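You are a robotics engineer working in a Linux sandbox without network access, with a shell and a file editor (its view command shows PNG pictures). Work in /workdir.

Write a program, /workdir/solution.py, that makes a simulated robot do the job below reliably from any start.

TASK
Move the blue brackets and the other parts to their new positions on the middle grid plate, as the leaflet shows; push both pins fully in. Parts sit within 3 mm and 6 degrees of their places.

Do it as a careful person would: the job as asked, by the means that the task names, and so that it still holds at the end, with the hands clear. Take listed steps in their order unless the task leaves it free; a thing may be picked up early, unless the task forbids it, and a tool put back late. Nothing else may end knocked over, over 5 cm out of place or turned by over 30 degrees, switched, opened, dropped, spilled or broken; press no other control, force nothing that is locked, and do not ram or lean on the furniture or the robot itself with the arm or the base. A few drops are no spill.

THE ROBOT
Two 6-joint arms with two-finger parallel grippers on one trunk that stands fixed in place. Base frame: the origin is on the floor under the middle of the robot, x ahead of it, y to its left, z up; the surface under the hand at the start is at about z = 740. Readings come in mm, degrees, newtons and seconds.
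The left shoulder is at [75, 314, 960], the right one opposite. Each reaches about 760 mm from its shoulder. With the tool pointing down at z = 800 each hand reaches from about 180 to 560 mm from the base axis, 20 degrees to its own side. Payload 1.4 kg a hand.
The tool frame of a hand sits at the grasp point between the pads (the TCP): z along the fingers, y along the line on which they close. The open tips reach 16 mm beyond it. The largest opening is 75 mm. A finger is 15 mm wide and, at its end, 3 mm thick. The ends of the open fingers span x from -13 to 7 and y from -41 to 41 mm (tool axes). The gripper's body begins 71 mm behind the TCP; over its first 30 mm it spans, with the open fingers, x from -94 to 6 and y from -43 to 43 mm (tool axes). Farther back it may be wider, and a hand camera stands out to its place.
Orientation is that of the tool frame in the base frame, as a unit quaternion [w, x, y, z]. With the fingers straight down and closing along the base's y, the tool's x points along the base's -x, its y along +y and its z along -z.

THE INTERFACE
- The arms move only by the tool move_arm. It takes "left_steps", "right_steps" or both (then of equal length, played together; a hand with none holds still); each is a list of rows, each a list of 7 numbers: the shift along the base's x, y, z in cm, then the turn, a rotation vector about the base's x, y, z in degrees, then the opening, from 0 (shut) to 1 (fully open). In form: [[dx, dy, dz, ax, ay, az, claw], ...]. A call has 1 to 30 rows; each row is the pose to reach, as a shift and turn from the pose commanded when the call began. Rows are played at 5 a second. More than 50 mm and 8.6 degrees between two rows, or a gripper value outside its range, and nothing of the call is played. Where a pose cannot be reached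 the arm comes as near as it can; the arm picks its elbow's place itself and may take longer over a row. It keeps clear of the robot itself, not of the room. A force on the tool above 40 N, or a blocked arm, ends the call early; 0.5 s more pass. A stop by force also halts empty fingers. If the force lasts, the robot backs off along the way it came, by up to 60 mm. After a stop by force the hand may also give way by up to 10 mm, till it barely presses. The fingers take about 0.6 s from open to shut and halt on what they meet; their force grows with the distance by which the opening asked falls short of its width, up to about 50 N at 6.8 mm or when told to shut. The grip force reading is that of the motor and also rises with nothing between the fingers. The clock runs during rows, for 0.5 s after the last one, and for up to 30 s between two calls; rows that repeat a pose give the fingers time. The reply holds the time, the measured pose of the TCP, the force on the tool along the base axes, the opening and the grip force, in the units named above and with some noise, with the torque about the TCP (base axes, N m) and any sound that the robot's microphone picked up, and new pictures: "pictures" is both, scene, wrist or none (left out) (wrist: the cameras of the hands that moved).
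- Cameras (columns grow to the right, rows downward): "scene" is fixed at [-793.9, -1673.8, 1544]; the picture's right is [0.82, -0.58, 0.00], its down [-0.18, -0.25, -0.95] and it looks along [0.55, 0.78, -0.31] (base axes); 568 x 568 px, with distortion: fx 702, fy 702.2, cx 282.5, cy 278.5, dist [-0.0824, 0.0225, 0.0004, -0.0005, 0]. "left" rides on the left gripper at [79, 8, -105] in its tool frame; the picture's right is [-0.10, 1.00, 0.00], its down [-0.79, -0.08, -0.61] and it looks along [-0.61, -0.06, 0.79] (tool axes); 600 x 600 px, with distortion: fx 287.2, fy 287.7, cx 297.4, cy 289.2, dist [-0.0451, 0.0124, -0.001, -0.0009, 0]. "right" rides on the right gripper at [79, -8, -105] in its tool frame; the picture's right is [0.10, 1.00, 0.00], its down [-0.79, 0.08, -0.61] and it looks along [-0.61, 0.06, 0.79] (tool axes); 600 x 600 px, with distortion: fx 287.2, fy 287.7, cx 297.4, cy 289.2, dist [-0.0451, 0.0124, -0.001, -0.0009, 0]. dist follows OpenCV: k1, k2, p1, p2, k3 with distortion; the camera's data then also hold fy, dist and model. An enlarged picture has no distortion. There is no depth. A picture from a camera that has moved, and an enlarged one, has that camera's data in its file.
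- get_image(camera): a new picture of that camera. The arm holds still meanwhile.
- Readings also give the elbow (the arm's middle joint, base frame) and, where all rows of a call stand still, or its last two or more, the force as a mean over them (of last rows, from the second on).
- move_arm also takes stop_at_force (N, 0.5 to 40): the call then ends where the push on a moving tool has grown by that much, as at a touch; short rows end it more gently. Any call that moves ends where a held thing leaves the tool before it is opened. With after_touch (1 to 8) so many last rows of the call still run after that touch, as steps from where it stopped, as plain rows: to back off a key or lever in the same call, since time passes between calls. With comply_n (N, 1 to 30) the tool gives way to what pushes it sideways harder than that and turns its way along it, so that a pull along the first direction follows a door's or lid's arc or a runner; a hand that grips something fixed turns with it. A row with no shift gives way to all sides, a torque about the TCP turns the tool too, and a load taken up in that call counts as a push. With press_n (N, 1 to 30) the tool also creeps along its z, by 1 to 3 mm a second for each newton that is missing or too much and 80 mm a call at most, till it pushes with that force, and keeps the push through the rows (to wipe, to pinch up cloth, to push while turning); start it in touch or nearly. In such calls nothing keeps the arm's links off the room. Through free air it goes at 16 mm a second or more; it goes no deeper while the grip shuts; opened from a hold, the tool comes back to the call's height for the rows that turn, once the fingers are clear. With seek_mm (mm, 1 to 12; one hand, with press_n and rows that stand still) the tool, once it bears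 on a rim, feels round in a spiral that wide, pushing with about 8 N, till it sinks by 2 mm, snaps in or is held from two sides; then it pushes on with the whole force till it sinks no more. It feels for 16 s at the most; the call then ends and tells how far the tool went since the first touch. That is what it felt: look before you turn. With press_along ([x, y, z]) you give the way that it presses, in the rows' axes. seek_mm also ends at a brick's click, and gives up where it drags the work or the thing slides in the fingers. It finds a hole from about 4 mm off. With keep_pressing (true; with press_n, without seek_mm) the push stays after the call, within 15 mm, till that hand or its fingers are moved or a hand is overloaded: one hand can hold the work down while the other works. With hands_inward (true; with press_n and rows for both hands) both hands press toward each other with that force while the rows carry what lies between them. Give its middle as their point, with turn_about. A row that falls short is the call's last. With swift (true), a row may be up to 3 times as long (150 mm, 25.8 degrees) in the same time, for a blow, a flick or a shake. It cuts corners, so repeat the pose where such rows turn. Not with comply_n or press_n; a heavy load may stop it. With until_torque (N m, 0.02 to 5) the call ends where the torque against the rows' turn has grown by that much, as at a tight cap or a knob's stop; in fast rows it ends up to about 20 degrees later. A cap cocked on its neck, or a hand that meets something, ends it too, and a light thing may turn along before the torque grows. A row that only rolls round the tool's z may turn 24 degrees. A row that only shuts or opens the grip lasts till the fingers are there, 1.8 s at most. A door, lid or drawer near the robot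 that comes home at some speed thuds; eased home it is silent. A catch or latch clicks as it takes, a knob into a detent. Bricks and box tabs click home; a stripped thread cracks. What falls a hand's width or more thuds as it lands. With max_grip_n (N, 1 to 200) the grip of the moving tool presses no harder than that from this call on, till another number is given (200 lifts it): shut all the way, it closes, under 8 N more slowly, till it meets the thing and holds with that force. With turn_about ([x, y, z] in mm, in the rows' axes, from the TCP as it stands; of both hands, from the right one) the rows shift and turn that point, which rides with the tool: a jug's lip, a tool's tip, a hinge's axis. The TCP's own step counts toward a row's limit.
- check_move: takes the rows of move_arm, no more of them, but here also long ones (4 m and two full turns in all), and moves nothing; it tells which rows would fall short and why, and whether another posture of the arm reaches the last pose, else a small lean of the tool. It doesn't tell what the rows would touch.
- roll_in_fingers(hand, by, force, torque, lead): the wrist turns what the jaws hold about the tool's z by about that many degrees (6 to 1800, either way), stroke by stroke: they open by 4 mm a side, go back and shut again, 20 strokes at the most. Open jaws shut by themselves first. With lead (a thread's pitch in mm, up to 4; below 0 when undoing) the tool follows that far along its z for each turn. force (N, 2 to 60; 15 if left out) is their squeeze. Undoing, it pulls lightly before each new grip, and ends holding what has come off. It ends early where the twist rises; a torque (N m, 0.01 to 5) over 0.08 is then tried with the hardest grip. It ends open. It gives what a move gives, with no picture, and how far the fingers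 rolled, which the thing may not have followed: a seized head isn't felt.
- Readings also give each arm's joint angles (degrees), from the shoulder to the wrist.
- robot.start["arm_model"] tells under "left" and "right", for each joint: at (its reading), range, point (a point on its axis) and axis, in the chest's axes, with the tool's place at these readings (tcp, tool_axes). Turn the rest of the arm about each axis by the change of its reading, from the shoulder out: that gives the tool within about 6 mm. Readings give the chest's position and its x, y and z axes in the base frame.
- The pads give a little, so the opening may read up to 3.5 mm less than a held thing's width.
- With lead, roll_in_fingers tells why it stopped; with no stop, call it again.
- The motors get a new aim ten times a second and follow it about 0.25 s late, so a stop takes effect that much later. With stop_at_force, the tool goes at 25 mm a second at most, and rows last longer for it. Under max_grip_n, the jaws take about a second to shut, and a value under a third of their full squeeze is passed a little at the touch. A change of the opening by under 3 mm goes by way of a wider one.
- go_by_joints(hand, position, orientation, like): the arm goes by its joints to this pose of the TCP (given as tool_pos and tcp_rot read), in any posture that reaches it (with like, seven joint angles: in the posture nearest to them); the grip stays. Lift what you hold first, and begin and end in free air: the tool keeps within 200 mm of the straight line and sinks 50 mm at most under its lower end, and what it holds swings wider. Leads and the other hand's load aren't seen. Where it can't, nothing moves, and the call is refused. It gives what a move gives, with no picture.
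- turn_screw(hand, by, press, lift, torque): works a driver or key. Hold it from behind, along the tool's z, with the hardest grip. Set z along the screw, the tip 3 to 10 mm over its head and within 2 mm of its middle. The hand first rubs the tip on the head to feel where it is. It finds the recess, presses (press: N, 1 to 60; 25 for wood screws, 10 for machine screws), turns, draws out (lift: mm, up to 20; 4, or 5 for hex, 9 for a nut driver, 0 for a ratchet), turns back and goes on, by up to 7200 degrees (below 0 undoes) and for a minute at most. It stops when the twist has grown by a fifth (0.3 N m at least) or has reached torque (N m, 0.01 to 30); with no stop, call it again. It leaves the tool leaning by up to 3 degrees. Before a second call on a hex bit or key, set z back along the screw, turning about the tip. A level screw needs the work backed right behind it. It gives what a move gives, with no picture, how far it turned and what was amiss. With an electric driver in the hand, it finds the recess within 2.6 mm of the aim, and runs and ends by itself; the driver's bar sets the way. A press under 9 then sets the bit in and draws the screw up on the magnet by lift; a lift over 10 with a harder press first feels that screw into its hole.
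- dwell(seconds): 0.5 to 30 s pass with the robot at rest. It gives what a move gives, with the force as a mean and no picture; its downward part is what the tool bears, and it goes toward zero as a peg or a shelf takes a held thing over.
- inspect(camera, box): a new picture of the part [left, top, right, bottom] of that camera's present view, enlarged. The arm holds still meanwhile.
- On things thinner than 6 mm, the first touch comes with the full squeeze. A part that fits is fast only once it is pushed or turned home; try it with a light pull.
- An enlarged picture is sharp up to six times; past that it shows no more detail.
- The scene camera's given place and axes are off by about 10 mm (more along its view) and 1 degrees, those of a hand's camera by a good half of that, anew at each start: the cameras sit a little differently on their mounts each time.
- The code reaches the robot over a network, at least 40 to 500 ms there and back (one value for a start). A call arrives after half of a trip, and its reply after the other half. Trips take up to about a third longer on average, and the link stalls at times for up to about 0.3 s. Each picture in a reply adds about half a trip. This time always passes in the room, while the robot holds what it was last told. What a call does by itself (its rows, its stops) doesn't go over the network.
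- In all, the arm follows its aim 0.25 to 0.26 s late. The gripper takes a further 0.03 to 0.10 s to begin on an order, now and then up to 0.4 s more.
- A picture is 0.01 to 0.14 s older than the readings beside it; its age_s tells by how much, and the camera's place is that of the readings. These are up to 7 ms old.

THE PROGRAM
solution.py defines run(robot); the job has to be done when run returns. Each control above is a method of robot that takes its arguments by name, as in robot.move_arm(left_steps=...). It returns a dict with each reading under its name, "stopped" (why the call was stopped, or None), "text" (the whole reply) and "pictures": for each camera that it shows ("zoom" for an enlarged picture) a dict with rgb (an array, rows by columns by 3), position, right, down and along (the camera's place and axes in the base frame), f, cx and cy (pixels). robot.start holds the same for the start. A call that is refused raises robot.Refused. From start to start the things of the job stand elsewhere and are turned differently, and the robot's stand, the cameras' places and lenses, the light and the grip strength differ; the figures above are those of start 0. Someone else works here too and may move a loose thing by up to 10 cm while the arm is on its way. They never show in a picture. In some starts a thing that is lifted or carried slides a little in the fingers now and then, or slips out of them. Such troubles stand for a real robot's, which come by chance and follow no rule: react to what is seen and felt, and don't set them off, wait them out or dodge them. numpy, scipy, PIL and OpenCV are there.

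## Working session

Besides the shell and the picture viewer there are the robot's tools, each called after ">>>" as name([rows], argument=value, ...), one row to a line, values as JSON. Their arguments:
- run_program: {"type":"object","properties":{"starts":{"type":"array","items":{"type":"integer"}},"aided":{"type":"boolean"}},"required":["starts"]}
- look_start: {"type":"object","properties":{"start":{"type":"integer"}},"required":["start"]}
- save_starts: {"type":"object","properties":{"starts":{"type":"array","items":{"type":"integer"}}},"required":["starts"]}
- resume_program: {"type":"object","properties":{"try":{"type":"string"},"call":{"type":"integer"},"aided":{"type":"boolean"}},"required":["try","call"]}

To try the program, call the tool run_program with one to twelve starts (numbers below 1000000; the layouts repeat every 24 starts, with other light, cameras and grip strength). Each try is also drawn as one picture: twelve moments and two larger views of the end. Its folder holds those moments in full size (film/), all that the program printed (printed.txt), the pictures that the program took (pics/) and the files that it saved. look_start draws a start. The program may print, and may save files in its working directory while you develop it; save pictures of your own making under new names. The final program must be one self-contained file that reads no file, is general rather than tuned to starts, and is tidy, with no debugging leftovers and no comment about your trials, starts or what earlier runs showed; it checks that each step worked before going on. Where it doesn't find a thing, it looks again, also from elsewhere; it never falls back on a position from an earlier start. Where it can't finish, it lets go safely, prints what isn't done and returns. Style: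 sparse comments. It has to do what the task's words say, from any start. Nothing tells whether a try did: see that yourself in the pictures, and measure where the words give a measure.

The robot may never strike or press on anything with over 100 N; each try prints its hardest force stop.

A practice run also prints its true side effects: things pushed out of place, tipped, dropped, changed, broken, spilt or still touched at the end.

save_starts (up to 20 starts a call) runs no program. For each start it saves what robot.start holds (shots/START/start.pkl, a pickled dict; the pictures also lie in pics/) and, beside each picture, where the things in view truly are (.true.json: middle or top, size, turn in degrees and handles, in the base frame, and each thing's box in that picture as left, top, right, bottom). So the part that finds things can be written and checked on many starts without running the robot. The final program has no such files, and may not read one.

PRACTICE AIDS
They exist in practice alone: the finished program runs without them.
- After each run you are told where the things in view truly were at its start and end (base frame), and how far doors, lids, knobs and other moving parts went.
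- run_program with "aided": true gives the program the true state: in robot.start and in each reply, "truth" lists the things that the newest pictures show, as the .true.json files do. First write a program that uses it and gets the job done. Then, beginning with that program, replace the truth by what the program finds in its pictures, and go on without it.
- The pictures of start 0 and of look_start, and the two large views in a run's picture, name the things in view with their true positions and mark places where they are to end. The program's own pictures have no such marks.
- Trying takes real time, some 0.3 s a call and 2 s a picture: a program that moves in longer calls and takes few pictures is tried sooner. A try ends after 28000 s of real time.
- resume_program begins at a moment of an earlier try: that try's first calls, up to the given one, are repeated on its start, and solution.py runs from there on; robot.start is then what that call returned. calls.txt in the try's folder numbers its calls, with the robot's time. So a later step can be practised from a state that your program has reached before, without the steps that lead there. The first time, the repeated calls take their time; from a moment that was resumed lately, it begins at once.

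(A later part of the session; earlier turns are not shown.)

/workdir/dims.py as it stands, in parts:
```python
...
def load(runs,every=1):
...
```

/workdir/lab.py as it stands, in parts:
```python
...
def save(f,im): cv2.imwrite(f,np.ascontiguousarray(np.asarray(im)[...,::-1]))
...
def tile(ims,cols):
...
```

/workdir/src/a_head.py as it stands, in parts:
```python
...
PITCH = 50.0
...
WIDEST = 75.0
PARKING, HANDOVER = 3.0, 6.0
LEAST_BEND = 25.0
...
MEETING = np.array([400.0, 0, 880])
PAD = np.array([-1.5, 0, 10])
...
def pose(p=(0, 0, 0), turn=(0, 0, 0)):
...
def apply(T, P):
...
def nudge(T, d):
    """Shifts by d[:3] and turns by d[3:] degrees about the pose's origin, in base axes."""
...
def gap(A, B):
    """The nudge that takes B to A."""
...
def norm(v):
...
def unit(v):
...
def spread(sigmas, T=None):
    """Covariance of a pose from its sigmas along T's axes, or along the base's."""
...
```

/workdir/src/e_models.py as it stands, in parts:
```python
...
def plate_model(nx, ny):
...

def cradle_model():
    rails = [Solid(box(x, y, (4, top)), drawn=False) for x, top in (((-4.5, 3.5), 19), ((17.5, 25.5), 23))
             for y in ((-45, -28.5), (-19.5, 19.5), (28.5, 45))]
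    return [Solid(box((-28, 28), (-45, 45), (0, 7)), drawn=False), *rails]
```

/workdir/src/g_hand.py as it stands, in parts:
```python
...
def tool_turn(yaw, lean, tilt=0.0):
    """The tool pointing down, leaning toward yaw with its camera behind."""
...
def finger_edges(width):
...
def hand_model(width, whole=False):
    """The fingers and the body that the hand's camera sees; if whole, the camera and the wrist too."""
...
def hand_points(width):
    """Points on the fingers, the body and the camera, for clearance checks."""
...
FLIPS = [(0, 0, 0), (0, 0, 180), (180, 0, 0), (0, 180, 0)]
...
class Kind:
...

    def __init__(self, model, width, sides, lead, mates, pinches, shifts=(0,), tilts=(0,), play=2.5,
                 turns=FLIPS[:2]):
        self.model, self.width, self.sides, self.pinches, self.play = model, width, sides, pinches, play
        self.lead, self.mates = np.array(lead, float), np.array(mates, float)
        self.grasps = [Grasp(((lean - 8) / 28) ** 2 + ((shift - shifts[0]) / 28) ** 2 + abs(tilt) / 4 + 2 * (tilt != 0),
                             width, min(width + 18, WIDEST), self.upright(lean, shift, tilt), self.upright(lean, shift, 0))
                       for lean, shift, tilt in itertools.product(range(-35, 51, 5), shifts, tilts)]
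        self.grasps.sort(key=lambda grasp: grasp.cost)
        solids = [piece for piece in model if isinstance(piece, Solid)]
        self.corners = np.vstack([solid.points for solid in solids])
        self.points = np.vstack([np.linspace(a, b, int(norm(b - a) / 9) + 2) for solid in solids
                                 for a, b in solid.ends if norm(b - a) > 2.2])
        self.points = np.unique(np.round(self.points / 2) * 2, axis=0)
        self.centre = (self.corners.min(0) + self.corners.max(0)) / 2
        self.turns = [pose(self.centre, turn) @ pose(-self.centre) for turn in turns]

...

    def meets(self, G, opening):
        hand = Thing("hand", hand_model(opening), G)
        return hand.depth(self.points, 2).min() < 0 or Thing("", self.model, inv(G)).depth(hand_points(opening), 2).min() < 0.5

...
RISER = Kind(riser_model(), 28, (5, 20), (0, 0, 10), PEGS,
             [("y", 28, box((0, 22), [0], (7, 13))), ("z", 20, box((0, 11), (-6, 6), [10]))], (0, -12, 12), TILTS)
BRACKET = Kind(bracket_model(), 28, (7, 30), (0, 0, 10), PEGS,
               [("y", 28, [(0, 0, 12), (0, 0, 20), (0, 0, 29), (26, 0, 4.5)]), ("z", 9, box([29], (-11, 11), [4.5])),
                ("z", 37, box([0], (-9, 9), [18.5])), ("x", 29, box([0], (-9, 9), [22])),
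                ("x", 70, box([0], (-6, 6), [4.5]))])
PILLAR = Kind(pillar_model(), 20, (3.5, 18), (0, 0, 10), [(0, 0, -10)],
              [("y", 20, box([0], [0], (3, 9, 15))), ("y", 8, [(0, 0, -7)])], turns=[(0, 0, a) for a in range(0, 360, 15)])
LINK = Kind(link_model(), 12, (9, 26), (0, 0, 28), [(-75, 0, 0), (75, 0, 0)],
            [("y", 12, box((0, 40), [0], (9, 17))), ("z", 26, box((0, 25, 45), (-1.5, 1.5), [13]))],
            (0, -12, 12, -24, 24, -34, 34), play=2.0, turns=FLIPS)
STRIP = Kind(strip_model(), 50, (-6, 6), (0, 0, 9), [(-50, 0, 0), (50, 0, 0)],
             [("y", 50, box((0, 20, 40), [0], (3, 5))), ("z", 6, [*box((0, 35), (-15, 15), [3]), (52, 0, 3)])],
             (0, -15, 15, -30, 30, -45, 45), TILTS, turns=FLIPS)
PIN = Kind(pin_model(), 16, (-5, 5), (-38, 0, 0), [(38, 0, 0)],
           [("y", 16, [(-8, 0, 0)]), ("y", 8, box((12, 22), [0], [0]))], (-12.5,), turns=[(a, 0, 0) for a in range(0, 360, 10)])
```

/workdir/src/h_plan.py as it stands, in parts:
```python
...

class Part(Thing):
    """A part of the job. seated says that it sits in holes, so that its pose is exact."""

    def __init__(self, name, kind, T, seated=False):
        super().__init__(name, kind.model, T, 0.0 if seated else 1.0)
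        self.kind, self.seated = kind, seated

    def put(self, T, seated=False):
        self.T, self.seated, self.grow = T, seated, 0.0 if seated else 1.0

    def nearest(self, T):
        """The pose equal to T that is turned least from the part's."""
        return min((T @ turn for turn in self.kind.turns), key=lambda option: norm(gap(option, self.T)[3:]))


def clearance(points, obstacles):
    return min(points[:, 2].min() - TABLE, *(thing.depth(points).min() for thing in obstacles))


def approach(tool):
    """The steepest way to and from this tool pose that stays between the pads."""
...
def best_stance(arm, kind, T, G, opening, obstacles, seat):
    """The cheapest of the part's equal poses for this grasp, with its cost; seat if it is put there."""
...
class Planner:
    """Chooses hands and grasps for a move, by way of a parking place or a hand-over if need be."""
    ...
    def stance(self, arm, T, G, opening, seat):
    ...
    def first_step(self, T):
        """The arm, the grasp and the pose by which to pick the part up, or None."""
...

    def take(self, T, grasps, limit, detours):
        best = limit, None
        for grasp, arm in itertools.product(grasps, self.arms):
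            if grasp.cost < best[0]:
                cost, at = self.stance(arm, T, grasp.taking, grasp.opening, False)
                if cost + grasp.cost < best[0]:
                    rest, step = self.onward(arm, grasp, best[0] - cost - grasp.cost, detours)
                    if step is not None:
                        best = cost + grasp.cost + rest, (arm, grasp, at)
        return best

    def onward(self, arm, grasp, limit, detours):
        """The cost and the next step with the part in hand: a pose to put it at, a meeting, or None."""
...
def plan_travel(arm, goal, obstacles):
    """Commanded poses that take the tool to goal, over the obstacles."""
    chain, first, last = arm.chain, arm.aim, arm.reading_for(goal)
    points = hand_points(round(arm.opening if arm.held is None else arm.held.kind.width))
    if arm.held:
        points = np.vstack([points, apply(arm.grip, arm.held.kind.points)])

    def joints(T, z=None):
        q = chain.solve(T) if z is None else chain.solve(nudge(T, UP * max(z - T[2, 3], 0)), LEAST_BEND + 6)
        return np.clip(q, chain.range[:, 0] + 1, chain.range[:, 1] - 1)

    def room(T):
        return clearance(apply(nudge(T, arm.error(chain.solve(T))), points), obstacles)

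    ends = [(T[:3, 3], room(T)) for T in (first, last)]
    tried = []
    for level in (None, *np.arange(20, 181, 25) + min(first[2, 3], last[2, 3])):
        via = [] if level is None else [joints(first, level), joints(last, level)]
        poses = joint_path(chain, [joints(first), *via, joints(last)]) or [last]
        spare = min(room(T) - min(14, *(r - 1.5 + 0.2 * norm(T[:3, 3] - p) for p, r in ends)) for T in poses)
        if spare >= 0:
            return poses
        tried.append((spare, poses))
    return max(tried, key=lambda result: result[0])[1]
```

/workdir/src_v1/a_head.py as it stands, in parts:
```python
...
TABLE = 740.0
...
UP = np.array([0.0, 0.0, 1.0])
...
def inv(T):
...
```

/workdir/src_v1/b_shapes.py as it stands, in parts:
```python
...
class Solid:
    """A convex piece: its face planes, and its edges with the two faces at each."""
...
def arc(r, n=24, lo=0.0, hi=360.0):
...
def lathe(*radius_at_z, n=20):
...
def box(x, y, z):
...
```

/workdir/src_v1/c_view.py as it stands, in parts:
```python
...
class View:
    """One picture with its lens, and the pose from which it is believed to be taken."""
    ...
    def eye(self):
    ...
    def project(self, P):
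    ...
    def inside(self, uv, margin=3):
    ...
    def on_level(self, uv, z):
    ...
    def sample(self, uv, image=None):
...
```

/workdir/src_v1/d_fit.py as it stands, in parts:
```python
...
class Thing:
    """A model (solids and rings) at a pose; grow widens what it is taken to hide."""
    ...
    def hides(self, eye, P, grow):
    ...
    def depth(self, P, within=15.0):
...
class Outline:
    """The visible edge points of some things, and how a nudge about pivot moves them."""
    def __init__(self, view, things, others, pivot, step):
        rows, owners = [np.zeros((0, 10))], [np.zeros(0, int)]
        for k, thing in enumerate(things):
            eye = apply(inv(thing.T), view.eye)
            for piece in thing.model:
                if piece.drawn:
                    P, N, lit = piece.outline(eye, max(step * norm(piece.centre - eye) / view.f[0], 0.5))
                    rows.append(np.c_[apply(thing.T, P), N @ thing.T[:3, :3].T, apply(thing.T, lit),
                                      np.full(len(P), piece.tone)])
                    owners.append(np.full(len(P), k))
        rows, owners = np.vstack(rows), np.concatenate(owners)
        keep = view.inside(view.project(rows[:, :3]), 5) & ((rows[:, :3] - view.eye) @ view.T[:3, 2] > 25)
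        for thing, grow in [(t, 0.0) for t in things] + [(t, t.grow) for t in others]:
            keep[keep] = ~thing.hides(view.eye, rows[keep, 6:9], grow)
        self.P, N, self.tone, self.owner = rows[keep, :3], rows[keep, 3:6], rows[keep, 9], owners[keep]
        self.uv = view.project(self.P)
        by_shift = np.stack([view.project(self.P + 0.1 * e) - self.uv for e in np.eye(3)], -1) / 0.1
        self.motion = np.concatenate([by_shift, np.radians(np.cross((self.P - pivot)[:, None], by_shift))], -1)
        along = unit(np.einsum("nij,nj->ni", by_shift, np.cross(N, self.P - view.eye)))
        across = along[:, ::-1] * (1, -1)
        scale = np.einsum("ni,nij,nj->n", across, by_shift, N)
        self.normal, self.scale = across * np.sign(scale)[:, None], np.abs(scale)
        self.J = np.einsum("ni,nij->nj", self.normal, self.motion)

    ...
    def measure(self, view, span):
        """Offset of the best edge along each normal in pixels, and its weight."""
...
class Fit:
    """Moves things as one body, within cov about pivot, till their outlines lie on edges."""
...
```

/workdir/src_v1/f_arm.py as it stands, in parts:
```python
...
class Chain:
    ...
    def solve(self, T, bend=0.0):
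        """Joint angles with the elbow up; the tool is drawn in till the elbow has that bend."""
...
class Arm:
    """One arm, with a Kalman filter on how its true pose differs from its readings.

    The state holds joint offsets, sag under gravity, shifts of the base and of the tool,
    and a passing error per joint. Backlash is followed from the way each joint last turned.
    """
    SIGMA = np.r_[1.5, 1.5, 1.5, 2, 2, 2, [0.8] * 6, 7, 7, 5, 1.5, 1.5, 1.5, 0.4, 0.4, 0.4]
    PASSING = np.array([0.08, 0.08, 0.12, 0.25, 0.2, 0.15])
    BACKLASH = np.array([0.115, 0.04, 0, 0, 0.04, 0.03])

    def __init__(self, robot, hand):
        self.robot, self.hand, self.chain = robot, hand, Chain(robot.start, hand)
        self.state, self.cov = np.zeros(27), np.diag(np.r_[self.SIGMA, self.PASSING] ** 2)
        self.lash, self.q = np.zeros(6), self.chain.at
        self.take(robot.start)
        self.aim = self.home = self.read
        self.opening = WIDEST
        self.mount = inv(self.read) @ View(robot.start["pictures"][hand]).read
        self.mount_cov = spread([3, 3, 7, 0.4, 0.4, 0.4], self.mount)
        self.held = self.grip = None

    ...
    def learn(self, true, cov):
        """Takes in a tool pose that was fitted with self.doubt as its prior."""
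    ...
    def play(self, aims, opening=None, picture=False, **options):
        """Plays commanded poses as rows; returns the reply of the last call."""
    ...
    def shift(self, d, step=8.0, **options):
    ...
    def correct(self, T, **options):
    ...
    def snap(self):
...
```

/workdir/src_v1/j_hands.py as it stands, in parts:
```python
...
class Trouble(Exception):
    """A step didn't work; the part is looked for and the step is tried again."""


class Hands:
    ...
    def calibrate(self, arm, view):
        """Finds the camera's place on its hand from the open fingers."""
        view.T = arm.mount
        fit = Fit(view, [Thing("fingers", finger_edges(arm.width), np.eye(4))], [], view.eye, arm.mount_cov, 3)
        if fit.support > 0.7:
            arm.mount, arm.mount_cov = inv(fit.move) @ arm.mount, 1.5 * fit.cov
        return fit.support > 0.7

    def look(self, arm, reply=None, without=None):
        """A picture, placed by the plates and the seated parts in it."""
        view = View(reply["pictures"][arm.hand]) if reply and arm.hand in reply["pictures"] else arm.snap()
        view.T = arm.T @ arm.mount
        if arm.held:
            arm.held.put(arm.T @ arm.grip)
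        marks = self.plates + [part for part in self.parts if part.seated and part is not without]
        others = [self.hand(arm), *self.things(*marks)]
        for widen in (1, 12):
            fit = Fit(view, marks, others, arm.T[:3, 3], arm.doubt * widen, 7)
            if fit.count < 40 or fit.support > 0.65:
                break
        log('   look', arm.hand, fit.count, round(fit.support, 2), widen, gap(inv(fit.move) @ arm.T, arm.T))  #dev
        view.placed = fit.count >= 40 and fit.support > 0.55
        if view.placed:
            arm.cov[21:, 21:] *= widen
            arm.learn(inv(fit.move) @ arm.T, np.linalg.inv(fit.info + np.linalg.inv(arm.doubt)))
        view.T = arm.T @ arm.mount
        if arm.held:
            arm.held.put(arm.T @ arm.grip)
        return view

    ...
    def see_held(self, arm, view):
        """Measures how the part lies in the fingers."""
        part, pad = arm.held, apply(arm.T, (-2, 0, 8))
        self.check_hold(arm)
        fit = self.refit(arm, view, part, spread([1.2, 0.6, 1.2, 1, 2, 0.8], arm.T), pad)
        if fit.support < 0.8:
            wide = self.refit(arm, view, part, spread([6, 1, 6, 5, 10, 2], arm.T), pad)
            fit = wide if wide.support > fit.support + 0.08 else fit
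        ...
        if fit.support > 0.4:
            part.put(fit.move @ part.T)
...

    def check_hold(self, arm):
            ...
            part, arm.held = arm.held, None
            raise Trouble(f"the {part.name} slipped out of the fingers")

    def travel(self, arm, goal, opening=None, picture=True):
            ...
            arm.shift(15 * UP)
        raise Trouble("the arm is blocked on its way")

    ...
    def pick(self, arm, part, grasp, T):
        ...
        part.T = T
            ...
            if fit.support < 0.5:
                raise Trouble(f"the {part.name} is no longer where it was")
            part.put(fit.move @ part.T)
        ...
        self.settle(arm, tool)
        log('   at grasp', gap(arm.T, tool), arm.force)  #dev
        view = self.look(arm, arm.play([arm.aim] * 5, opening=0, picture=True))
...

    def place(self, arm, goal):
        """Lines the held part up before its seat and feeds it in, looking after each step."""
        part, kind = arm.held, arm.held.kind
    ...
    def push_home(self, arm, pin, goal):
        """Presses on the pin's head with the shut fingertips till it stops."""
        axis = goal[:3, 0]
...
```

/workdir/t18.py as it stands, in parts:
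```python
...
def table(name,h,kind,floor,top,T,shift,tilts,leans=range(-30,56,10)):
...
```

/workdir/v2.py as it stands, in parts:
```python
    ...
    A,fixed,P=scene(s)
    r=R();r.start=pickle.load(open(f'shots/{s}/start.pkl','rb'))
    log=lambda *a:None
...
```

```bash
cd /workdir && cat > src/i_find.py <<'E'
# ---------------------------------------------------------------- finding things by colour and silhouette

TABLE_TINT = np.array([1.17, 1.0, 0.756])
Rim = namedtuple("Rim", "normals offsets free")
Rim.__doc__ = "Planes through a lens that touch a patch of colour; free where nothing hides its edge."


def widen(mask, pixels):
    size = 2 * int(pixels) + 1
    return cv2.dilate(np.uint8(mask), cv2.getStructuringElement(cv2.MORPH_ELLIPSE, (size, size))) > 0


def silhouette(view, things):
    mask = np.zeros(view.rgb.shape[:2], np.uint8)
    for P in (apply(thing.T, solid.points) for thing in things for solid in thing.solids):
        if ((P - view.eye) @ view.T[:3, 2]).min() > 5:
            cv2.fillConvexPoly(mask, cv2.convexHull(np.int32(np.round(view.project(P)))), 1)
    return mask > 0


def table_colour(view, things):
    """The colour of the bare table, against which all others are told."""
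    P = box(np.arange(300, 700, 12), np.arange(-520, 521, 12), [TABLE])
    uv = view.project(P)
    uv = uv[view.inside(uv) & ((P - view.eye) @ view.T[:3, 2] > 0)]
    colours = view.sample(uv[None])[0][~silhouette(view, things)[tuple(uv.astype(int).T[::-1])]]
    warmth = (colours[:, 0] + 3) / (colours[:, 2] + 3)
    return np.median(colours[warmth > 0.85 * np.percentile(warmth, 80)], axis=0)


def coloured(view, colour):
    r, g, b = np.moveaxis(view.smooth / view.white * TABLE_TINT, -1, 0)
    plain = (b > 0.8 * r) & (b < 1.3 * g + 0.08)
    return {"blue": b - g > 0.2, "red": r - 1.17 * g > 0.25, "yellow": 0.756 * g - b > 0.08,
            "grey": plain & (g > 0.55), "black": plain & (g < 0.6), "steel": plain}[colour]


def patches(mask, least, join=1):
    """The connected patches of at least that many pixels, largest first."""
    count, labels = cv2.connectedComponents(np.uint8(widen(mask, join)))
    sizes = np.bincount(labels[mask], minlength=count)
    return [mask & (labels == k) for k in np.argsort(-sizes)[:8] if sizes[k] >= least]


def rim_of(view, patch, hidden):
    rows, columns = np.nonzero(patch & widen(~patch, 1) | patch & ~cv2.erode(np.uint8(patch), None, borderValue=0).astype(bool))
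    uv = np.c_[columns, rows]
    rays = view.rays(uv)
    axis = unit(rays.mean(0))
    u = unit(np.cross(axis, view.T[:3, 1]))
    out = arc(1) @ np.array([u, np.cross(axis, u)])
    reach = rays @ out.T / (rays @ axis)[:, None]
    normals = unit(out - (reach.max(0) + 0.5 / view.f[0])[:, None] * axis)
    free = ~widen(hidden, 3)[rows, columns] & view.inside(uv)
    return Rim(normals, normals @ view.eye, free[reach.argmax(0)])


def misfit(rims, corners, R, at=None, slack=2.0):
    """How badly the corners, turned by each R, fill the rims, at their best places or at given ones."""
    N, offsets, free = (np.concatenate(rows) for rows in zip(*rims, Rim([-0.15 * UP], [-0.15 * (TABLE + 14)], [True])))
    want = offsets - (np.float32(N @ R) @ np.float32(corners.T)).max(2)
    weight, places = np.tile(0.02 + free, (len(R), 1)), at
    for _ in range(4 if at is None else 1):
        if at is None:
            A = N.T * weight[:, None]
            places = np.linalg.solve(A @ N, A @ want[..., None])[..., 0]
        miss = (want - places @ N.T) / slack
        counts = free | (miss > 0)
        weight = (counts + 0.002) / (1 + miss ** 2)
    return np.log1p((miss * counts) ** 2).mean(1), places


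def as_poses(R, places):
    T = np.tile(np.eye(4), (len(R), 1, 1))
    T[:, :3, :3], T[:, :3, 3] = R, places
    return T


def guesses(rims, kind, count):
    """Distinct poses of a part that best fill the rims, each with its misfit."""
    rng = np.random.default_rng(0)
    R = Rotation.from_quat(rng.standard_normal((2500, 4))).as_matrix()
    same = np.array(kind.turns)[:, :3, :3]
    for jitter in (9, 5, 2.5, 1.2, 0):
        cost, places = misfit(rims, kind.body, R)
        best = []
        for k in np.argsort(cost)[:600]:
            if len(best) < (count if jitter == 0 else 2 * count + 8) and (
                    not best or np.einsum("nij,sij->ns", R[best], R[k] @ same).max() < 2.8):
                best.append(k)
        if jitter:
            turns = Rotation.from_rotvec(jitter * rng.standard_normal((30, 3)) * (np.arange(30) > 0)[:, None], degrees=True)
            R = (turns.as_matrix()[:, None] @ R[best]).reshape(-1, 3, 3)
    return list(zip(cost[best], as_poses(R[best], places[best])))


def moved_pivot(cov, shift):
    """A pose's covariance about a pivot that lies that much farther on."""
    A = np.eye(6)
    A[:3, 3:] = np.radians(np.cross(np.eye(3), shift)).T
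    return A @ cov @ A.T


def refine(view, thing, cov, others, step=3):
    """Fits a thing whose pose has that covariance; returns its new pose and covariance, and the fit."""
    pivot = thing.T[:3, 3]
    both = cov + moved_pivot(view.cov, pivot - view.eye)
    fit = Fit(view, [thing], others, pivot, both, step)
    gain = cov @ np.linalg.inv(both)
    return nudge(thing.T, gain @ fit.nudge), cov - gain @ (both - fit.cov) @ gain.T, fit


E
python3 - <<'E'
import re
p='/workdir/src/g_hand.py';s=open(p).read()
s=s.replace("""        self.points = np.vstack([np.linspace(a, b""","""        self.body = Solid(np.round(np.vstack([solid.points for solid in solids[:tinted]]))).points
        self.points = np.vstack([np.linspace(a, b""")
s=s.replace("""play=2.5,
                 turns=FLIPS[:2]):""","""play=2.5,
                 turns=FLIPS[:2], tinted=1):""")
s=s.replace("""("x", 70, box([0], (-6, 6), [4.5]))])""","""("x", 70, box([0], (-6, 6), [4.5]))], tinted=3)""")
s=s.replace("""(-12.5,), turns=[(a, 0, 0) for a in range(0, 360, 10)])""","""(-12.5,),
           turns=[(a, 0, 0) for a in range(0, 360, 10)], tinted=2)""")
open(p,'w').write(s)
E
cat > v4.py <<'E'
exec(open('t20.py').read().split("if __name__")[0])
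print([len(k.body) for k in(RISER,BRACKET,PILLAR,LINK,STRIP,PIN)])
ims=[]
V=pickle.load(open('views.pkl','rb'))
for o in V[6:9]+V[24:27]:
    v=View(o['pic']);v.T=o['T'];hand=Thing('h',hand_model(75),o['tool'])
    v.white=table_colour(v,[hand]);print(v.white)
    im=np.zeros((600,600,3),np.uint8)
    for c,col in dict(grey=(200,200,200),black=(90,90,90),blue=(0,0,255),red=(255,0,0),yellow=(255,255,0)).items(): im[coloured(v,c)]=col
    h=widen(silhouette(v,[hand]),3);im[h]=im[h]//2+np.uint8((0,80,0))
    ims.append(im[::-1,::-1])
save('o.png',cv2.resize(tile(ims,3),None,fx=.8,fy=.8,interpolation=cv2.INTER_AREA))
E
python3 v4.py
```

```text
[24, 36, 48, 48, 24, 68]
[95.1  83.91 48.16]
[101.36  89.35  51.19]
[139.84 126.04  74.41]
[186.79 173.62 106.77]
[197.34 183.47 112.6 ]
[180.22 167.99  99.75]
```

View /workdir/o.png

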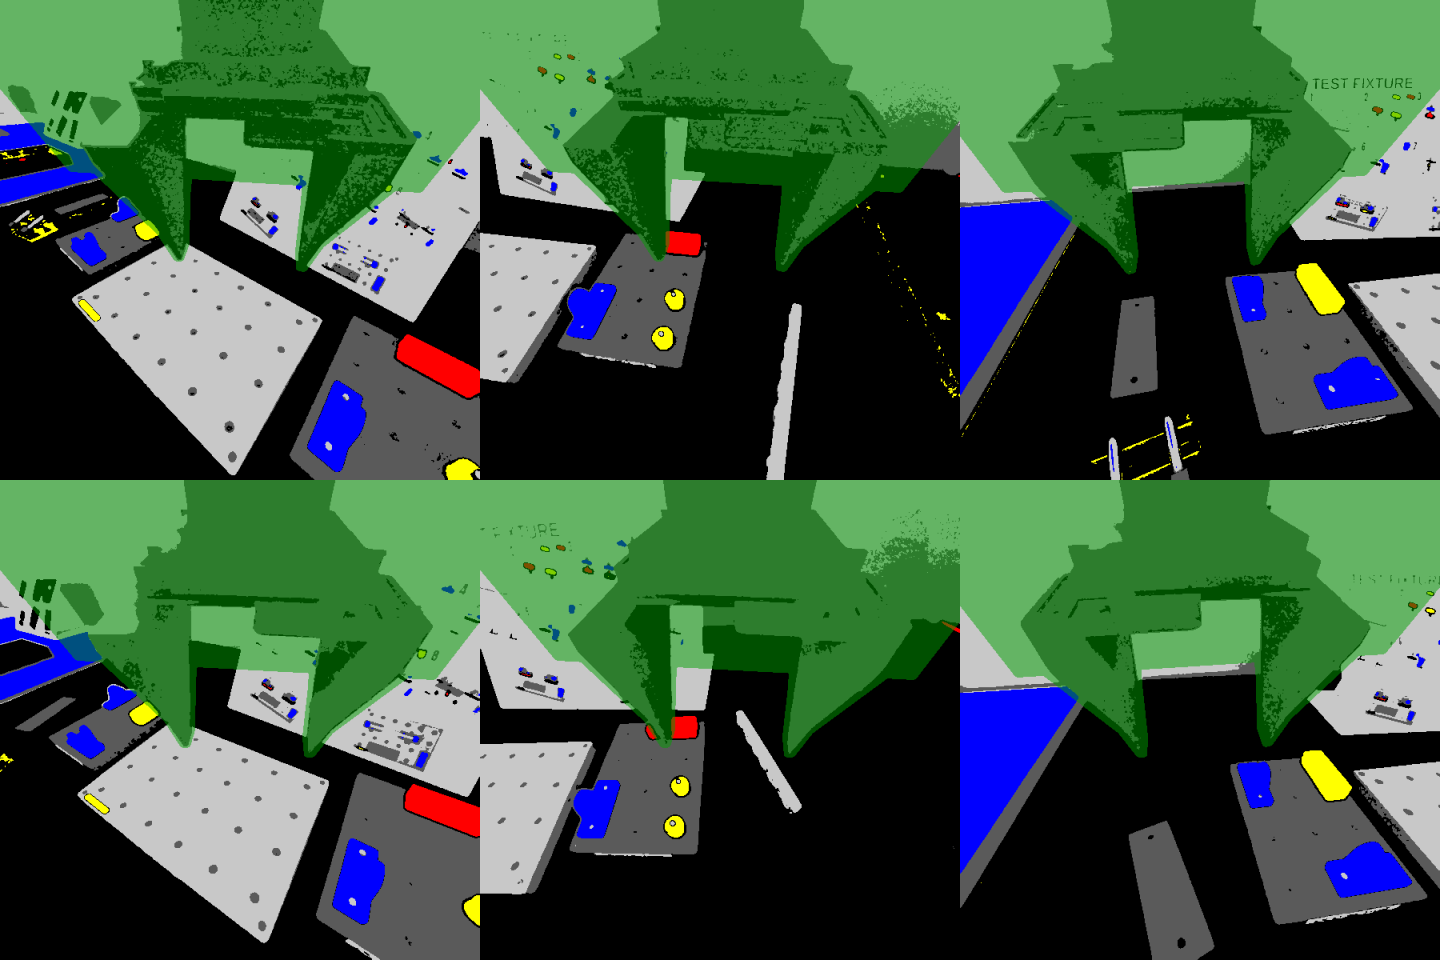

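```bash
cd /workdir && git init -q 2>/dev/null; mv src/j_hands.py src_v1/j_hands_last.py && python3 - <<'E'
p='/workdir/src/i_find.py';s=open(p).read()
s=s.replace('''    plain = (b > 0.8 * r) & (b < 1.3 * g + 0.08)
    return {"blue": b - g > 0.2, "red": r - 1.17 * g > 0.25, "yellow": 0.756 * g - b > 0.08,
            "grey": plain & (g > 0.55), "black": plain & (g < 0.6), "steel": plain}[colour]''',
'''    blue = (b - g > 0.2) & (b > 1.5 * g)
    plain = (b > 0.76 * r) & ~blue
    return {"blue": blue, "red": r - 1.17 * g > 0.25, "yellow": 0.756 * g - b > 0.08,
            "plain": plain, "grey": plain & (g > 0.55), "black": plain & (g < 0.55)}[colour]''')
s=s.replace('''    rows, columns = np.nonzero(patch & widen(~patch, 1) | patch & ~cv2.erode(np.uint8(patch), None, borderValue=0).astype(bool))
    uv = np.c_[columns, rows]
''','''    uv = cv2.convexHull(cv2.findNonZero(np.uint8(patch)))[:, 0]
''')
s=s.replace("free = ~widen(hidden, 3)[rows, columns] & view.inside(uv)","free = ~widen(hidden, 3)[uv[:, 1], uv[:, 0]] & view.inside(uv)")
s=s.replace('''    return [mask & (labels == k) for k in np.argsort(-sizes)[:8] if sizes[k] >= least]''','''    return [mask & (labels == k) for k in np.argsort(-sizes)[:12] if sizes[k] >= least]''')
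s=s.replace('''    pivot = thing.T[:3, 3]
    both = cov + moved_pivot(view.cov, pivot - view.eye)
    fit = Fit(view, [thing], others, pivot, both, step)
    gain = cov @ np.linalg.inv(both)
    return nudge(thing.T, gain @ fit.nudge), cov - gain @ (both - fit.cov) @ gain.T, fit
''','''    pivot = apply(thing.T, thing.solids[0].centre)
    both = cov + moved_pivot(view.cov, pivot - view.eye)
    fit = Fit(view, [thing], [view.hand, *others], pivot, both, step)
    gain = cov @ np.linalg.inv(both)
    move = nudge(pose(pivot), gain @ fit.nudge) @ pose(-pivot)
    return move @ thing.T, cov - gain @ (both - fit.cov) @ gain.T, fit


def refine_in(views, thing, cov, others, step=3):
    """Fits a thing in several views; returns its pose, and the points that lie on edges and in sight."""
    for widened in (cov, cov / 4):
        fits, left = [], widened
        for view in views:
            T, narrowed, fit = refine(view, thing, left, others, step)
            fits.append(fit)
            if fit.support > 0.3:
                thing, left = thing.at(T), 1.5 * narrowed
    return thing.T, sum(fit.support * fit.count for fit in fits), max(sum(fit.count for fit in fits), 1)
''')
open(p,'w').write(s)
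p='/workdir/src/h_plan.py';s=open(p).read()
a=s.index('class Part(Thing)');b=s.index('def clearance')
s=s[:a]+'''class Part(Thing):
    """A part of the job. seated says that it sits in holes, so that its pose is exact."""

    def __init__(self, name, kind, colour):
        super().__init__(name, kind.model, None)
        self.kind, self.colour, self.seated = kind, colour, False

    def put(self, T, seated=False):
        self.T, self.seated, self.grow = T, seated, 0.0 if seated else 1.0


'''+s[b:]
open(p,'w').write(s)
p='/workdir/src/g_hand.py';s=open(p).read()
s=s.replace('''    def meets(self, G, opening):''','''    def apart(self, A, B):
        """How far the part's farthest point is from its place in B, taking equal poses as one."""
        return min(norm(apply(A @ turn, self.corners) - apply(B, self.corners)).max() for turn in self.turns)

    def meets(self, G, opening):''')
s=s.replace('''("y", 50, box((0, 20, 40), [0], (3, 5)))''','''("y", 50, box((0, 25, 48), [0], (3, 7)))''')
s=s.replace("        self.turns = [pose(self.centre, turn)","        self.radius = norm(self.corners - self.centre).max()\n        self.turns = [pose(self.centre, turn)")
open(p,'w').write(s)
p='/workdir/src/f_arm.py';s=open(p).read()
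s=s.replace("np.r_[1.5, 1.5, 1.5, 2, 2, 2, [0.8] * 6, 7, 7, 5,","np.r_[2, 1.5, 1.5, 2, 2, 2, [0.8] * 6, 11, 11, 5,")
s=s.replace("self.held = self.grip = None","self.held = self.grip = self.white = None")
open(p,'w').write(s)
E
cat > src/j_bench.py <<'E'
# ---------------------------------------------------------------- the bench: what is where

class Trouble(Exception):
    """A step didn't work; the part is looked for and the step is tried again."""


class Stuck(Exception):
    """The job cannot go on."""


def holes_of(plate):
    return [piece for piece in plate.model if isinstance(piece, Ring)]


def seats_on(plate, kind):
    """The poses in which a part of this kind has its pegs in the plate's holes."""
    holes = [ring.centre for ring in holes_of(plate)]
    if kind is PILLAR:
        return [plate.T @ pose(hole) for hole in holes]
    return [plate.T @ pose((a + b) / 2, (0, 0, 90 * (a[0] == b[0]))) for a, b in itertools.combinations(holes, 2)
            if kind in (RISER, BRACKET) and norm(a - b) == PITCH]


class Bench:
    """The scene as far as it is known, and the looking that keeps it so."""

    def __init__(self, robot):
        self.robot = robot
        self.arms = [Arm(robot, hand) for hand in ("left", "right")]
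        self.plates, self.parts, self.rests, self.goals = [], [], {}, []

    def things(self, *without):
        return [t for t in (*self.plates, *self.parts, *self.rests.values()) if t not in without]

    def lose(self, part):
        self.parts = [other for other in self.parts if other is not part]

    def check_hold(self, arm):
        if arm.held and arm.width < max(arm.held_width - 7, 1.5):
            part, arm.held = arm.held, None
            self.lose(part)
            raise Trouble(f"the {part.name} slipped out of the fingers")

    def travel(self, arm, goal, opening=None, picture=True):
        for other in self.arms:
            if other is not arm and not other.held and norm(gap(other.aim, other.home)[:3]) > 30:
                other.play(plan_travel(other, other.home, self.things()))
        arm.opening = arm.opening if opening is None else opening
        for _ in range(3):
            poses = plan_travel(arm, goal, self.things(arm.held))
            reply = arm.play(poses + poses[-1:], picture=picture)
            if arm.held:
                arm.held.put(arm.T @ arm.grip)
                self.check_hold(arm)
            if not reply["stopped"]:
                return reply
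            arm.shift(15 * UP)
        raise Trouble("the arm is blocked on its way")

    def calibrate(self, arm, view):
        """Finds the camera's place on its hand from the open fingers."""
        view.T = arm.mount
        fit = Fit(view, [Thing("fingers", finger_edges(arm.width), np.eye(4))], [], view.eye, arm.mount_cov, 3)
        log('cal', arm.hand, round(fit.support, 2), fit.nudge)  #dev
        if fit.support > 0.7:
            arm.mount, arm.mount_cov = inv(fit.move) @ arm.mount, 1.5 * fit.cov

    def look(self, arm, reply=None):
        """A picture, placed by the plates and the seated parts in it."""
        view = View(reply["pictures"][arm.hand]) if reply and arm.hand in reply["pictures"] else arm.snap()

        def follow():
            view.T, view.hand = arm.T @ arm.mount, Thing("hand", hand_model(round(arm.width)), arm.T, 2.0)
            if arm.held:
                arm.held.put(arm.T @ arm.grip)

        follow()
        marks = self.plates + [part for part in self.parts if part.seated]
        for wider in (1, 12):
            fit = Fit(view, marks, [view.hand, *self.things(*marks)], arm.T[:3, 3], arm.doubt * wider, 7)
            if fit.count < 40 or fit.support > 0.65:
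                break
        log('   look', arm.hand, fit.count, round(fit.support, 2), wider, gap(inv(fit.move) @ arm.T, arm.T))  #dev
        if fit.count >= 40 and fit.support > 0.55:
            arm.cov[21:, 21:] *= wider
            arm.learn(inv(fit.move) @ arm.T, np.linalg.inv(fit.info + np.linalg.inv(arm.doubt)))
            follow()
        view.cov = moved_pivot(arm.doubt, view.eye - arm.T[:3, 3]) + spread([0.2] * 3 + [0.03] * 3)
        view.white = arm.white = table_colour(view, [view.hand]) if arm.white is None else arm.white
        return view

    def close_up(self, arm, tool, part, centre):
        """An enlarged picture of the part's surroundings from that tool pose."""
        view = self.look(arm, self.travel(arm, tool, WIDEST))
        size = min(view.rgb.shape[:2])
        half = min(max(view.f[0] * (part.kind.radius + 30) / norm(centre - view.eye), 70), size / 2)
        u, v = np.clip(view.project(centre), half, size - half)
        frame = [int(k) for k in (u - half, v - half, u + half, v + half)]
        zoom = View(self.robot.inspect(camera=arm.hand, box=frame)["pictures"]["zoom"])
        zoom.T, zoom.cov, zoom.hand, zoom.white = view.T @ inv(view.read) @ zoom.read, view.cov, view.hand, view.white
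        return zoom

    def viewpoints(self, part, centre, count):
        """Arms and tool poses that show a spot from well differing sides."""
        options = []
        around = centre + box(*[(-5, 5)] * 2, [4])
        for arm, yaw, slant in itertools.product(self.arms, range(-100, 101, 20), (12, 28, 44)):
            ray = tool_turn(yaw, slant)[:3, 2]
            tool = tool_turn(yaw, slant - 18)
            tool[:3, 3] = centre - 250 * ray - apply(tool, arm.mount[:3, 3])
            slack = arm.chain.slack(arm.chain.solve(tool))
            if slack > 3:
                hidden = np.any([thing.hides(centre - 250 * ray, around, 0) for thing in self.things(part)], 0).mean()
                cost = hidden + np.exp(-slack / 5) + abs(yaw) / 400 + abs(slant - 30) / 150 + norm(tool[:3, 3] - arm.aim[:3, 3]) / 1500
                options.append((cost, arm, tool, ray))
        chosen = []
        while options and len(chosen) < count:
            chosen.append(min(options, key=lambda option: option[0] + sum(
                2 * np.exp(-norm(option[3] - ray) / 0.4) + 0.3 * (option[1] is not arm) for _, arm, _, ray in chosen)))
        return [(arm, tool) for _, arm, tool, _ in chosen]

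    def overviews(self):
        """Arms and tool poses from which the whole table is seen, in rounds from differing places."""
        for x, z, lean, turn in ((430, 1000, 15, 0), (470, 980, 22, 25), (340, 1000, 3, 0), (460, 1000, 5, -25)):
            yield [(arm, pose((x, side * y, z)) @ tool_turn(-side * turn, lean))
                   for arm, side, row in ((self.arms[1], -1, (60, 310)), (self.arms[0], 1, (130, 380))) for y in row]

    def find_plate(self, views, size, colour):
        """Adds a plate with so many holes, if one of the views shows it."""
        model, level = plate_model(*size), TABLE + 20
        corners = model[0].points[model[0].points[:, 2] > (-1 if colour == "grey" else -21)]
        turns = Rotation.from_rotvec(np.arange(-90, 90, 2)[:, None] * UP, degrees=True).as_matrix()
        found = []
        for view in views:
            hidden = widen(silhouette(view, [view.hand, *self.plates]), 4)
            for patch in patches(cv2.erode(np.uint8(coloured(view, colour) & ~hidden), None) > 0, 2500, 0):
                rim = rim_of(view, widen(patch, 1), hidden)
                cost, places = misfit([rim], corners, turns, slack=4)
                T = as_poses(turns, places)[cost.argmin()]
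                if abs(T[2, 3] - level) < 60:
                    T[:3, 3] = view.on_level(view.project(T[:3, 3]), level)[0]
                    found.append((cost.min() + 2 * (1 - rim.free.mean()), T, view))
        for cost, T, view in sorted(found, key=lambda option: option[0])[:3]:
            plate = Thing("plate", model, T)
            T, _, fit = refine(view, plate, spread([9, 9, 0, 0, 0, 3]), self.plates, 5)
            log('plate', colour, round(cost, 2), plate.T[:3, 3], T[:3, 3], fit.count, round(fit.support, 2))  #dev
            if fit.support > 0.6 and fit.count > 120:
                plate.T = refine_in(views, plate.at(T), spread([3, 3, 0, 0, 0, 1]), self.plates, 5)[0]
                self.plates.append(plate)
                return

    def showing(self, view, part):
        """The patches that may be the part, and where it would be hidden."""
        scale = view.f[0] / norm(view.on_level([(view.rgb.shape[1] / 2, view.rgb.shape[0] / 3)], TABLE)[0] - view.eye)
        known = widen(silhouette(view, [other for other in self.parts if other is not part]), 1 + 1.5 * scale)
        hidden = widen(silhouette(view, [view.hand]), 2 + 3 * scale) | known
        mask = coloured(view, part.colour)
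        for plate in self.plates if part.colour == "plain" else ():
            solid = plate.solids[0]
            top = silhouette(view, [Thing("top", [Solid(solid.points[solid.points[:, 2] > -1] * (0.975, 0.975, 1))], plate.T)])
            holes = silhouette(view, [Thing("hole", [HOLE], plate.T @ pose(ring.centre)) for ring in holes_of(plate)])
            hidden |= widen(silhouette(view, [plate]), 1 + 2 * scale) & ~top | holes
            if (top & ~hidden).any():
                tone = np.log(view.smooth[..., 1] + 6)
                mask &= ~top | (np.abs(tone - np.median(tone[top & ~hidden])) > 0.22)
        mask = cv2.morphologyEx(np.uint8(mask & ~hidden), cv2.MORPH_OPEN, np.ones((2 + int(scale),) * 2)) > 0
        return patches(mask, 60 * scale ** 2, 1 + 2 * scale), hidden

    def seats(self, kind):
        return [T for plate in self.plates for T in seats_on(plate, kind)] + [goal.T for goal in self.goals if goal.kind is kind]

    def settle_in(self, part, T):
        """Notes where a part is, with what it must be resting on."""
        seat = min(self.seats(part.kind), key=lambda seat: norm(seat[:3, 3] - T[:3, 3]))
        near = part.kind.apart(T, seat) < (1.5 if part.kind in (LINK, PIN) else 2.5)
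        part.put(seat if near else T, near)
        self.lose(part)
        self.parts.append(part)
        self.rests.pop(part.name, None)
        if part.kind is PIN and 0.2 < T[2, 0] < 0.4 and T[2, 3] < TABLE + 28:
            yaw = np.degrees(np.arctan2(T[1, 0], T[0, 0]))
            self.rests[part.name] = Thing("cradle", cradle_model(), pose((*T[:2, 3], TABLE), (0, 0, yaw)), 1.0)

    def find_seated(self, part, views):
        """Looks for the part in the holes of the plates."""
        seats = np.array(self.seats(part.kind))
        options = []
        for view in views:
            found, hidden = self.showing(view, part)
            for rim in (rim_of(view, patch, hidden) for patch in found):
                cost = misfit([rim], part.kind.body, seats[:, :3, :3], seats[:, :3, 3], 3)[0]
                options.append((cost.min() + 2 * (1 - rim.free.mean()), seats[cost.argmin()], view))
        for cost, seat, view in sorted(options, key=lambda option: option[0])[:3]:
            fit = refine(view, part.at(seat), spread([0.7] * 6), self.things(part), 2)[2]
            log('seated', part.name, round(cost, 2), seat[:3, 3], fit.count, round(fit.support, 2))  #dev
            if cost < 0.8 and fit.support > 0.6:
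                self.settle_in(part, seat)
                return True
        return False

    def sightings(self, part, views):
        """Rough poses at which the views may show the part, likeliest first."""
        options = []
        for view in views:
            found, hidden = self.showing(view, part)
            for patch in found:
                rim, uv = rim_of(view, patch, hidden), cv2.findNonZero(np.uint8(patch))[:, 0]
                spots = view.on_level(uv[::len(uv) // 50 + 1], TABLE + 20)
                size = norm(spots - spots.mean(0)).max() / part.kind.radius
                if 0.15 < size < 2 and (WORKSPACE[0] < spots.mean(0)[:2]).all() and (spots.mean(0)[:2] < WORKSPACE[1]).all():
                    cost, T = guesses([rim], part.kind, 1)[0]
                    height = apply(T, part.kind.corners)[:, 2].min() - TABLE
                    options.append((cost + (1 - rim.free.mean()) + (max(abs(height - 12) - 15, 0) / 40) ** 2, T))
        log('sightings', part.name, [(round(float(c), 2), T[:3, 3]) for c, T in sorted(options, key=lambda option: option[0])[:4]])  #dev
        return [T for cost, T in sorted(options, key=lambda option: option[0]) if cost < 1.5][:3]

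    def study(self, part, rough):
        """Looks at a sighting from three sides; says whether it is the part, and notes its pose."""
        centre = apply(rough, part.kind.centre)
        views = [self.close_up(arm, tool, part, centre) for arm, tool in self.viewpoints(part, centre, 3)]
        keep('study', self, part, rough, views)  #dev
        T = self.pose_from(views, part, rough)
        if T is not None:
            self.settle_in(part, T)
            shot(self, views[0])  #dev
        return T is not None

    def pose_from(self, views, part, rough):
        rims, others = [], self.things(part, self.rests.get(part.name))
        for view in views:
            found, hidden = self.showing(view, part)
            expected = widen(silhouette(view, [part.at(rough)]), 6 * view.f[0] / 250)
            inside = [(patch & expected).sum() for patch in found]
            if any(inside):
                own = [patch for patch, n in zip(found, inside) if n == max(inside) or n > 0.6 * patch.sum()]
                rims.append(rim_of(view, np.any(own, 0), hidden))
        results = []
        for cost, T in guesses(rims, part.kind, 8) if rims else ():
            T, hits, count = refine_in(views, part.at(T), spread([2.5] * 3 + [4] * 3), others, 5)
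            sunk = max(-clearance(apply(T, part.kind.body), self.plates) - 2, 0)
            results.append((hits - count * (0.45 + 0.03 * sunk), hits / count, T))
            log('   guess', round(cost, 2), T[:3, 3], T[:3, 2], round(results[-1][0]), round(hits / count, 2), count)  #dev
        _, support, T = max(results, key=lambda result: result[0], default=(0, 0, None))
        return T if support > 0.55 else None

    def find(self, part, views=()):
        """Looks for a part in the given views, round its last place, then all over the table."""
        self.lose(part)
        rounds = list(self.overviews())
        if part.T is not None:
            spot = np.r_[apply(part.T, part.kind.centre)[:2], TABLE + 70]
            rounds.insert(0, self.viewpoints(part, spot, 2))
        for stops in [(), *rounds]:
            views = [self.look(arm, self.travel(arm, tool, WIDEST)) for arm, tool in stops] or views
            keep('views', self, part, None, views)  #dev
            if part.kind in (RISER, BRACKET, PILLAR) and part.T is None and self.find_seated(part, views):
                return
            if any(self.study(part, rough) for rough in self.sightings(part, views)):
                return
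        raise Stuck(f"the {part.name} is nowhere to be seen")

    def survey(self):
        """Finds the three plates; returns the views that were taken."""
        for arm in self.arms:
            self.calibrate(arm, View(self.robot.start["pictures"][arm.hand]))
        views = []
        for stops in self.overviews():
            for arm, tool in stops:
                reply = self.travel(arm, tool, WIDEST)
                self.calibrate(arm, View(reply["pictures"][arm.hand]))
                if not self.plates:
                    self.find_plate([self.look(arm, reply)], (4, 6), "grey")
                if self.plates:
                    views.append(self.look(arm, reply))
            for _ in range(3 - len(self.plates)):
                self.find_plate(views, (4, 3), "black")
            if len(self.plates) == 3:
                return views
        raise Stuck("the three grid plates aren't to be seen")


E
cat > src/k_hands.py <<'E'
# ---------------------------------------------------------------- handling

class Hands(Bench):
    """Picking, handing over and placing."""

    def refit(self, view, part, cov, pivot):
        return Fit(view, [part], [view.hand, *self.things(part, self.rests.get(part.name))], pivot, cov, 3)

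    def see_held(self, arm, reply):
        """Measures how the part lies in the fingers."""
        self.check_hold(arm)
        view, part, pad = self.look(arm, reply), arm.held, apply(arm.T, PAD)
        fit = self.refit(view, part, spread([1.2, 0.6, 1.2, 1, 2, 0.8], arm.T), pad)
        if fit.support < 0.8:
            wide = self.refit(view, part, spread([6, 1, 6, 5, 10, 2], arm.T), pad)
            fit = wide if wide.support > fit.support + 0.08 else fit
        log('   held', part.name, fit.count, round(fit.support, 2), (fit.nudge.reshape(2, 3) @ arm.T[:3, :3]).ravel(), 'w', arm.width, 'F', arm.force)  #dev
        if fit.support > 0.4:
            part.put(fit.move @ part.T)
            arm.grip = inv(arm.T) @ part.T
        shot(self, view)  #dev

    def shut_on(self, arm, part, grasp):
        """Shuts the fingers; the pads centre the part and lay it flat between them."""
        arm.play([arm.aim] * 5, opening=0)
        log('   shut', gap(arm.T, part.T @ grasp.taking), arm.force, arm.width, 'for', grasp.width)  #dev
        if not max(grasp.width - 7, 1.5) < arm.width < grasp.width + 9:
            arm.play([arm.aim] * 3, opening=grasp.opening)
            raise Trouble(f"the fingers didn't get hold of the {part.name}")
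        off = gap(inv(arm.T) @ part.T @ grasp.taking @ pose(PAD), pose(PAD)) * (1, 0, 1, 0, 1, 0)
        arm.held, arm.held_width = part, min(grasp.width, arm.width + 3)
        arm.grip = nudge(pose(PAD), off) @ pose(-PAD) @ inv(grasp.holding)

    def reach(self, arm, tool):
        for _ in range(3):
            if norm(gap(tool, arm.T)[:3]) < 1.2:
                return
            arm.correct(tool, step=5)

    def pick(self, arm, part, grasp):
        way = approach(part.T @ grasp.taking)
        view = self.look(arm, self.travel(arm, nudge(part.T @ grasp.taking, 26 * way), grasp.opening))
        doubt = spread([0.5] * 6 if part.seated else [2.5, 2.5, 1, 1, 1, 2])
        T, _, fit = refine(view, part, doubt, self.things(part, self.rests.get(part.name)))
        log('   there', fit.count, round(fit.support, 2), gap(T, part.T))  #dev
        shot(self, view)  #dev
        if fit.count > 20 and fit.support < 0.45:
            raise Trouble(f"the {part.name} is no longer where it was")
        if not part.seated:
            part.put(T)
        tool = part.T @ grasp.taking
        arm.correct(nudge(tool, 10 * way))
        self.reach(arm, tool)
        log('   at grasp', gap(arm.T, tool), arm.force)  #dev
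        self.shut_on(arm, part, grasp)
        part.put(part.T)
        self.see_held(arm, arm.shift(22 * UP, step=4, picture=True))

    def hand_over(self, giver, meeting):
        part, taker, grasp = giver.held, meeting.taker, meeting.grasp._replace(taking=meeting.grasp.holding)
        self.see_held(giver, self.travel(giver, meeting.tool))
        hand = self.rests["giver"] = Thing("hand", hand_model(round(giver.width), True), giver.T, 2.0)
        try:
            reply = self.travel(taker, part.T @ grasp.taking @ pose(-80 * UP), grasp.opening)
            for back, doubt in ((50, 6), (25, 3), (10, 2), (0, 1.5)):
                giver.take(reply)
                self.check_hold(giver)
                view = self.look(taker, reply)
                fit = self.refit(view, part, spread([doubt] * 3 + [doubt / 2] * 3), apply(part.T, part.kind.centre))
                log('   offered', fit.count, round(fit.support, 2), fit.nudge, taker.force, giver.force)  #dev
                if fit.support > 0.5:
                    part.T, hand.T = fit.move @ part.T, fit.move @ hand.T
                shot(self, view)  #dev
                reply = taker.correct(part.T @ grasp.taking @ pose(-back * UP), step=4, picture=back > 0)
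            self.reach(taker, part.T @ grasp.taking)
            self.shut_on(taker, part, grasp)
            giver.play([giver.aim] * 3, opening=min(giver.width + 14, WIDEST))
            giver.held = None
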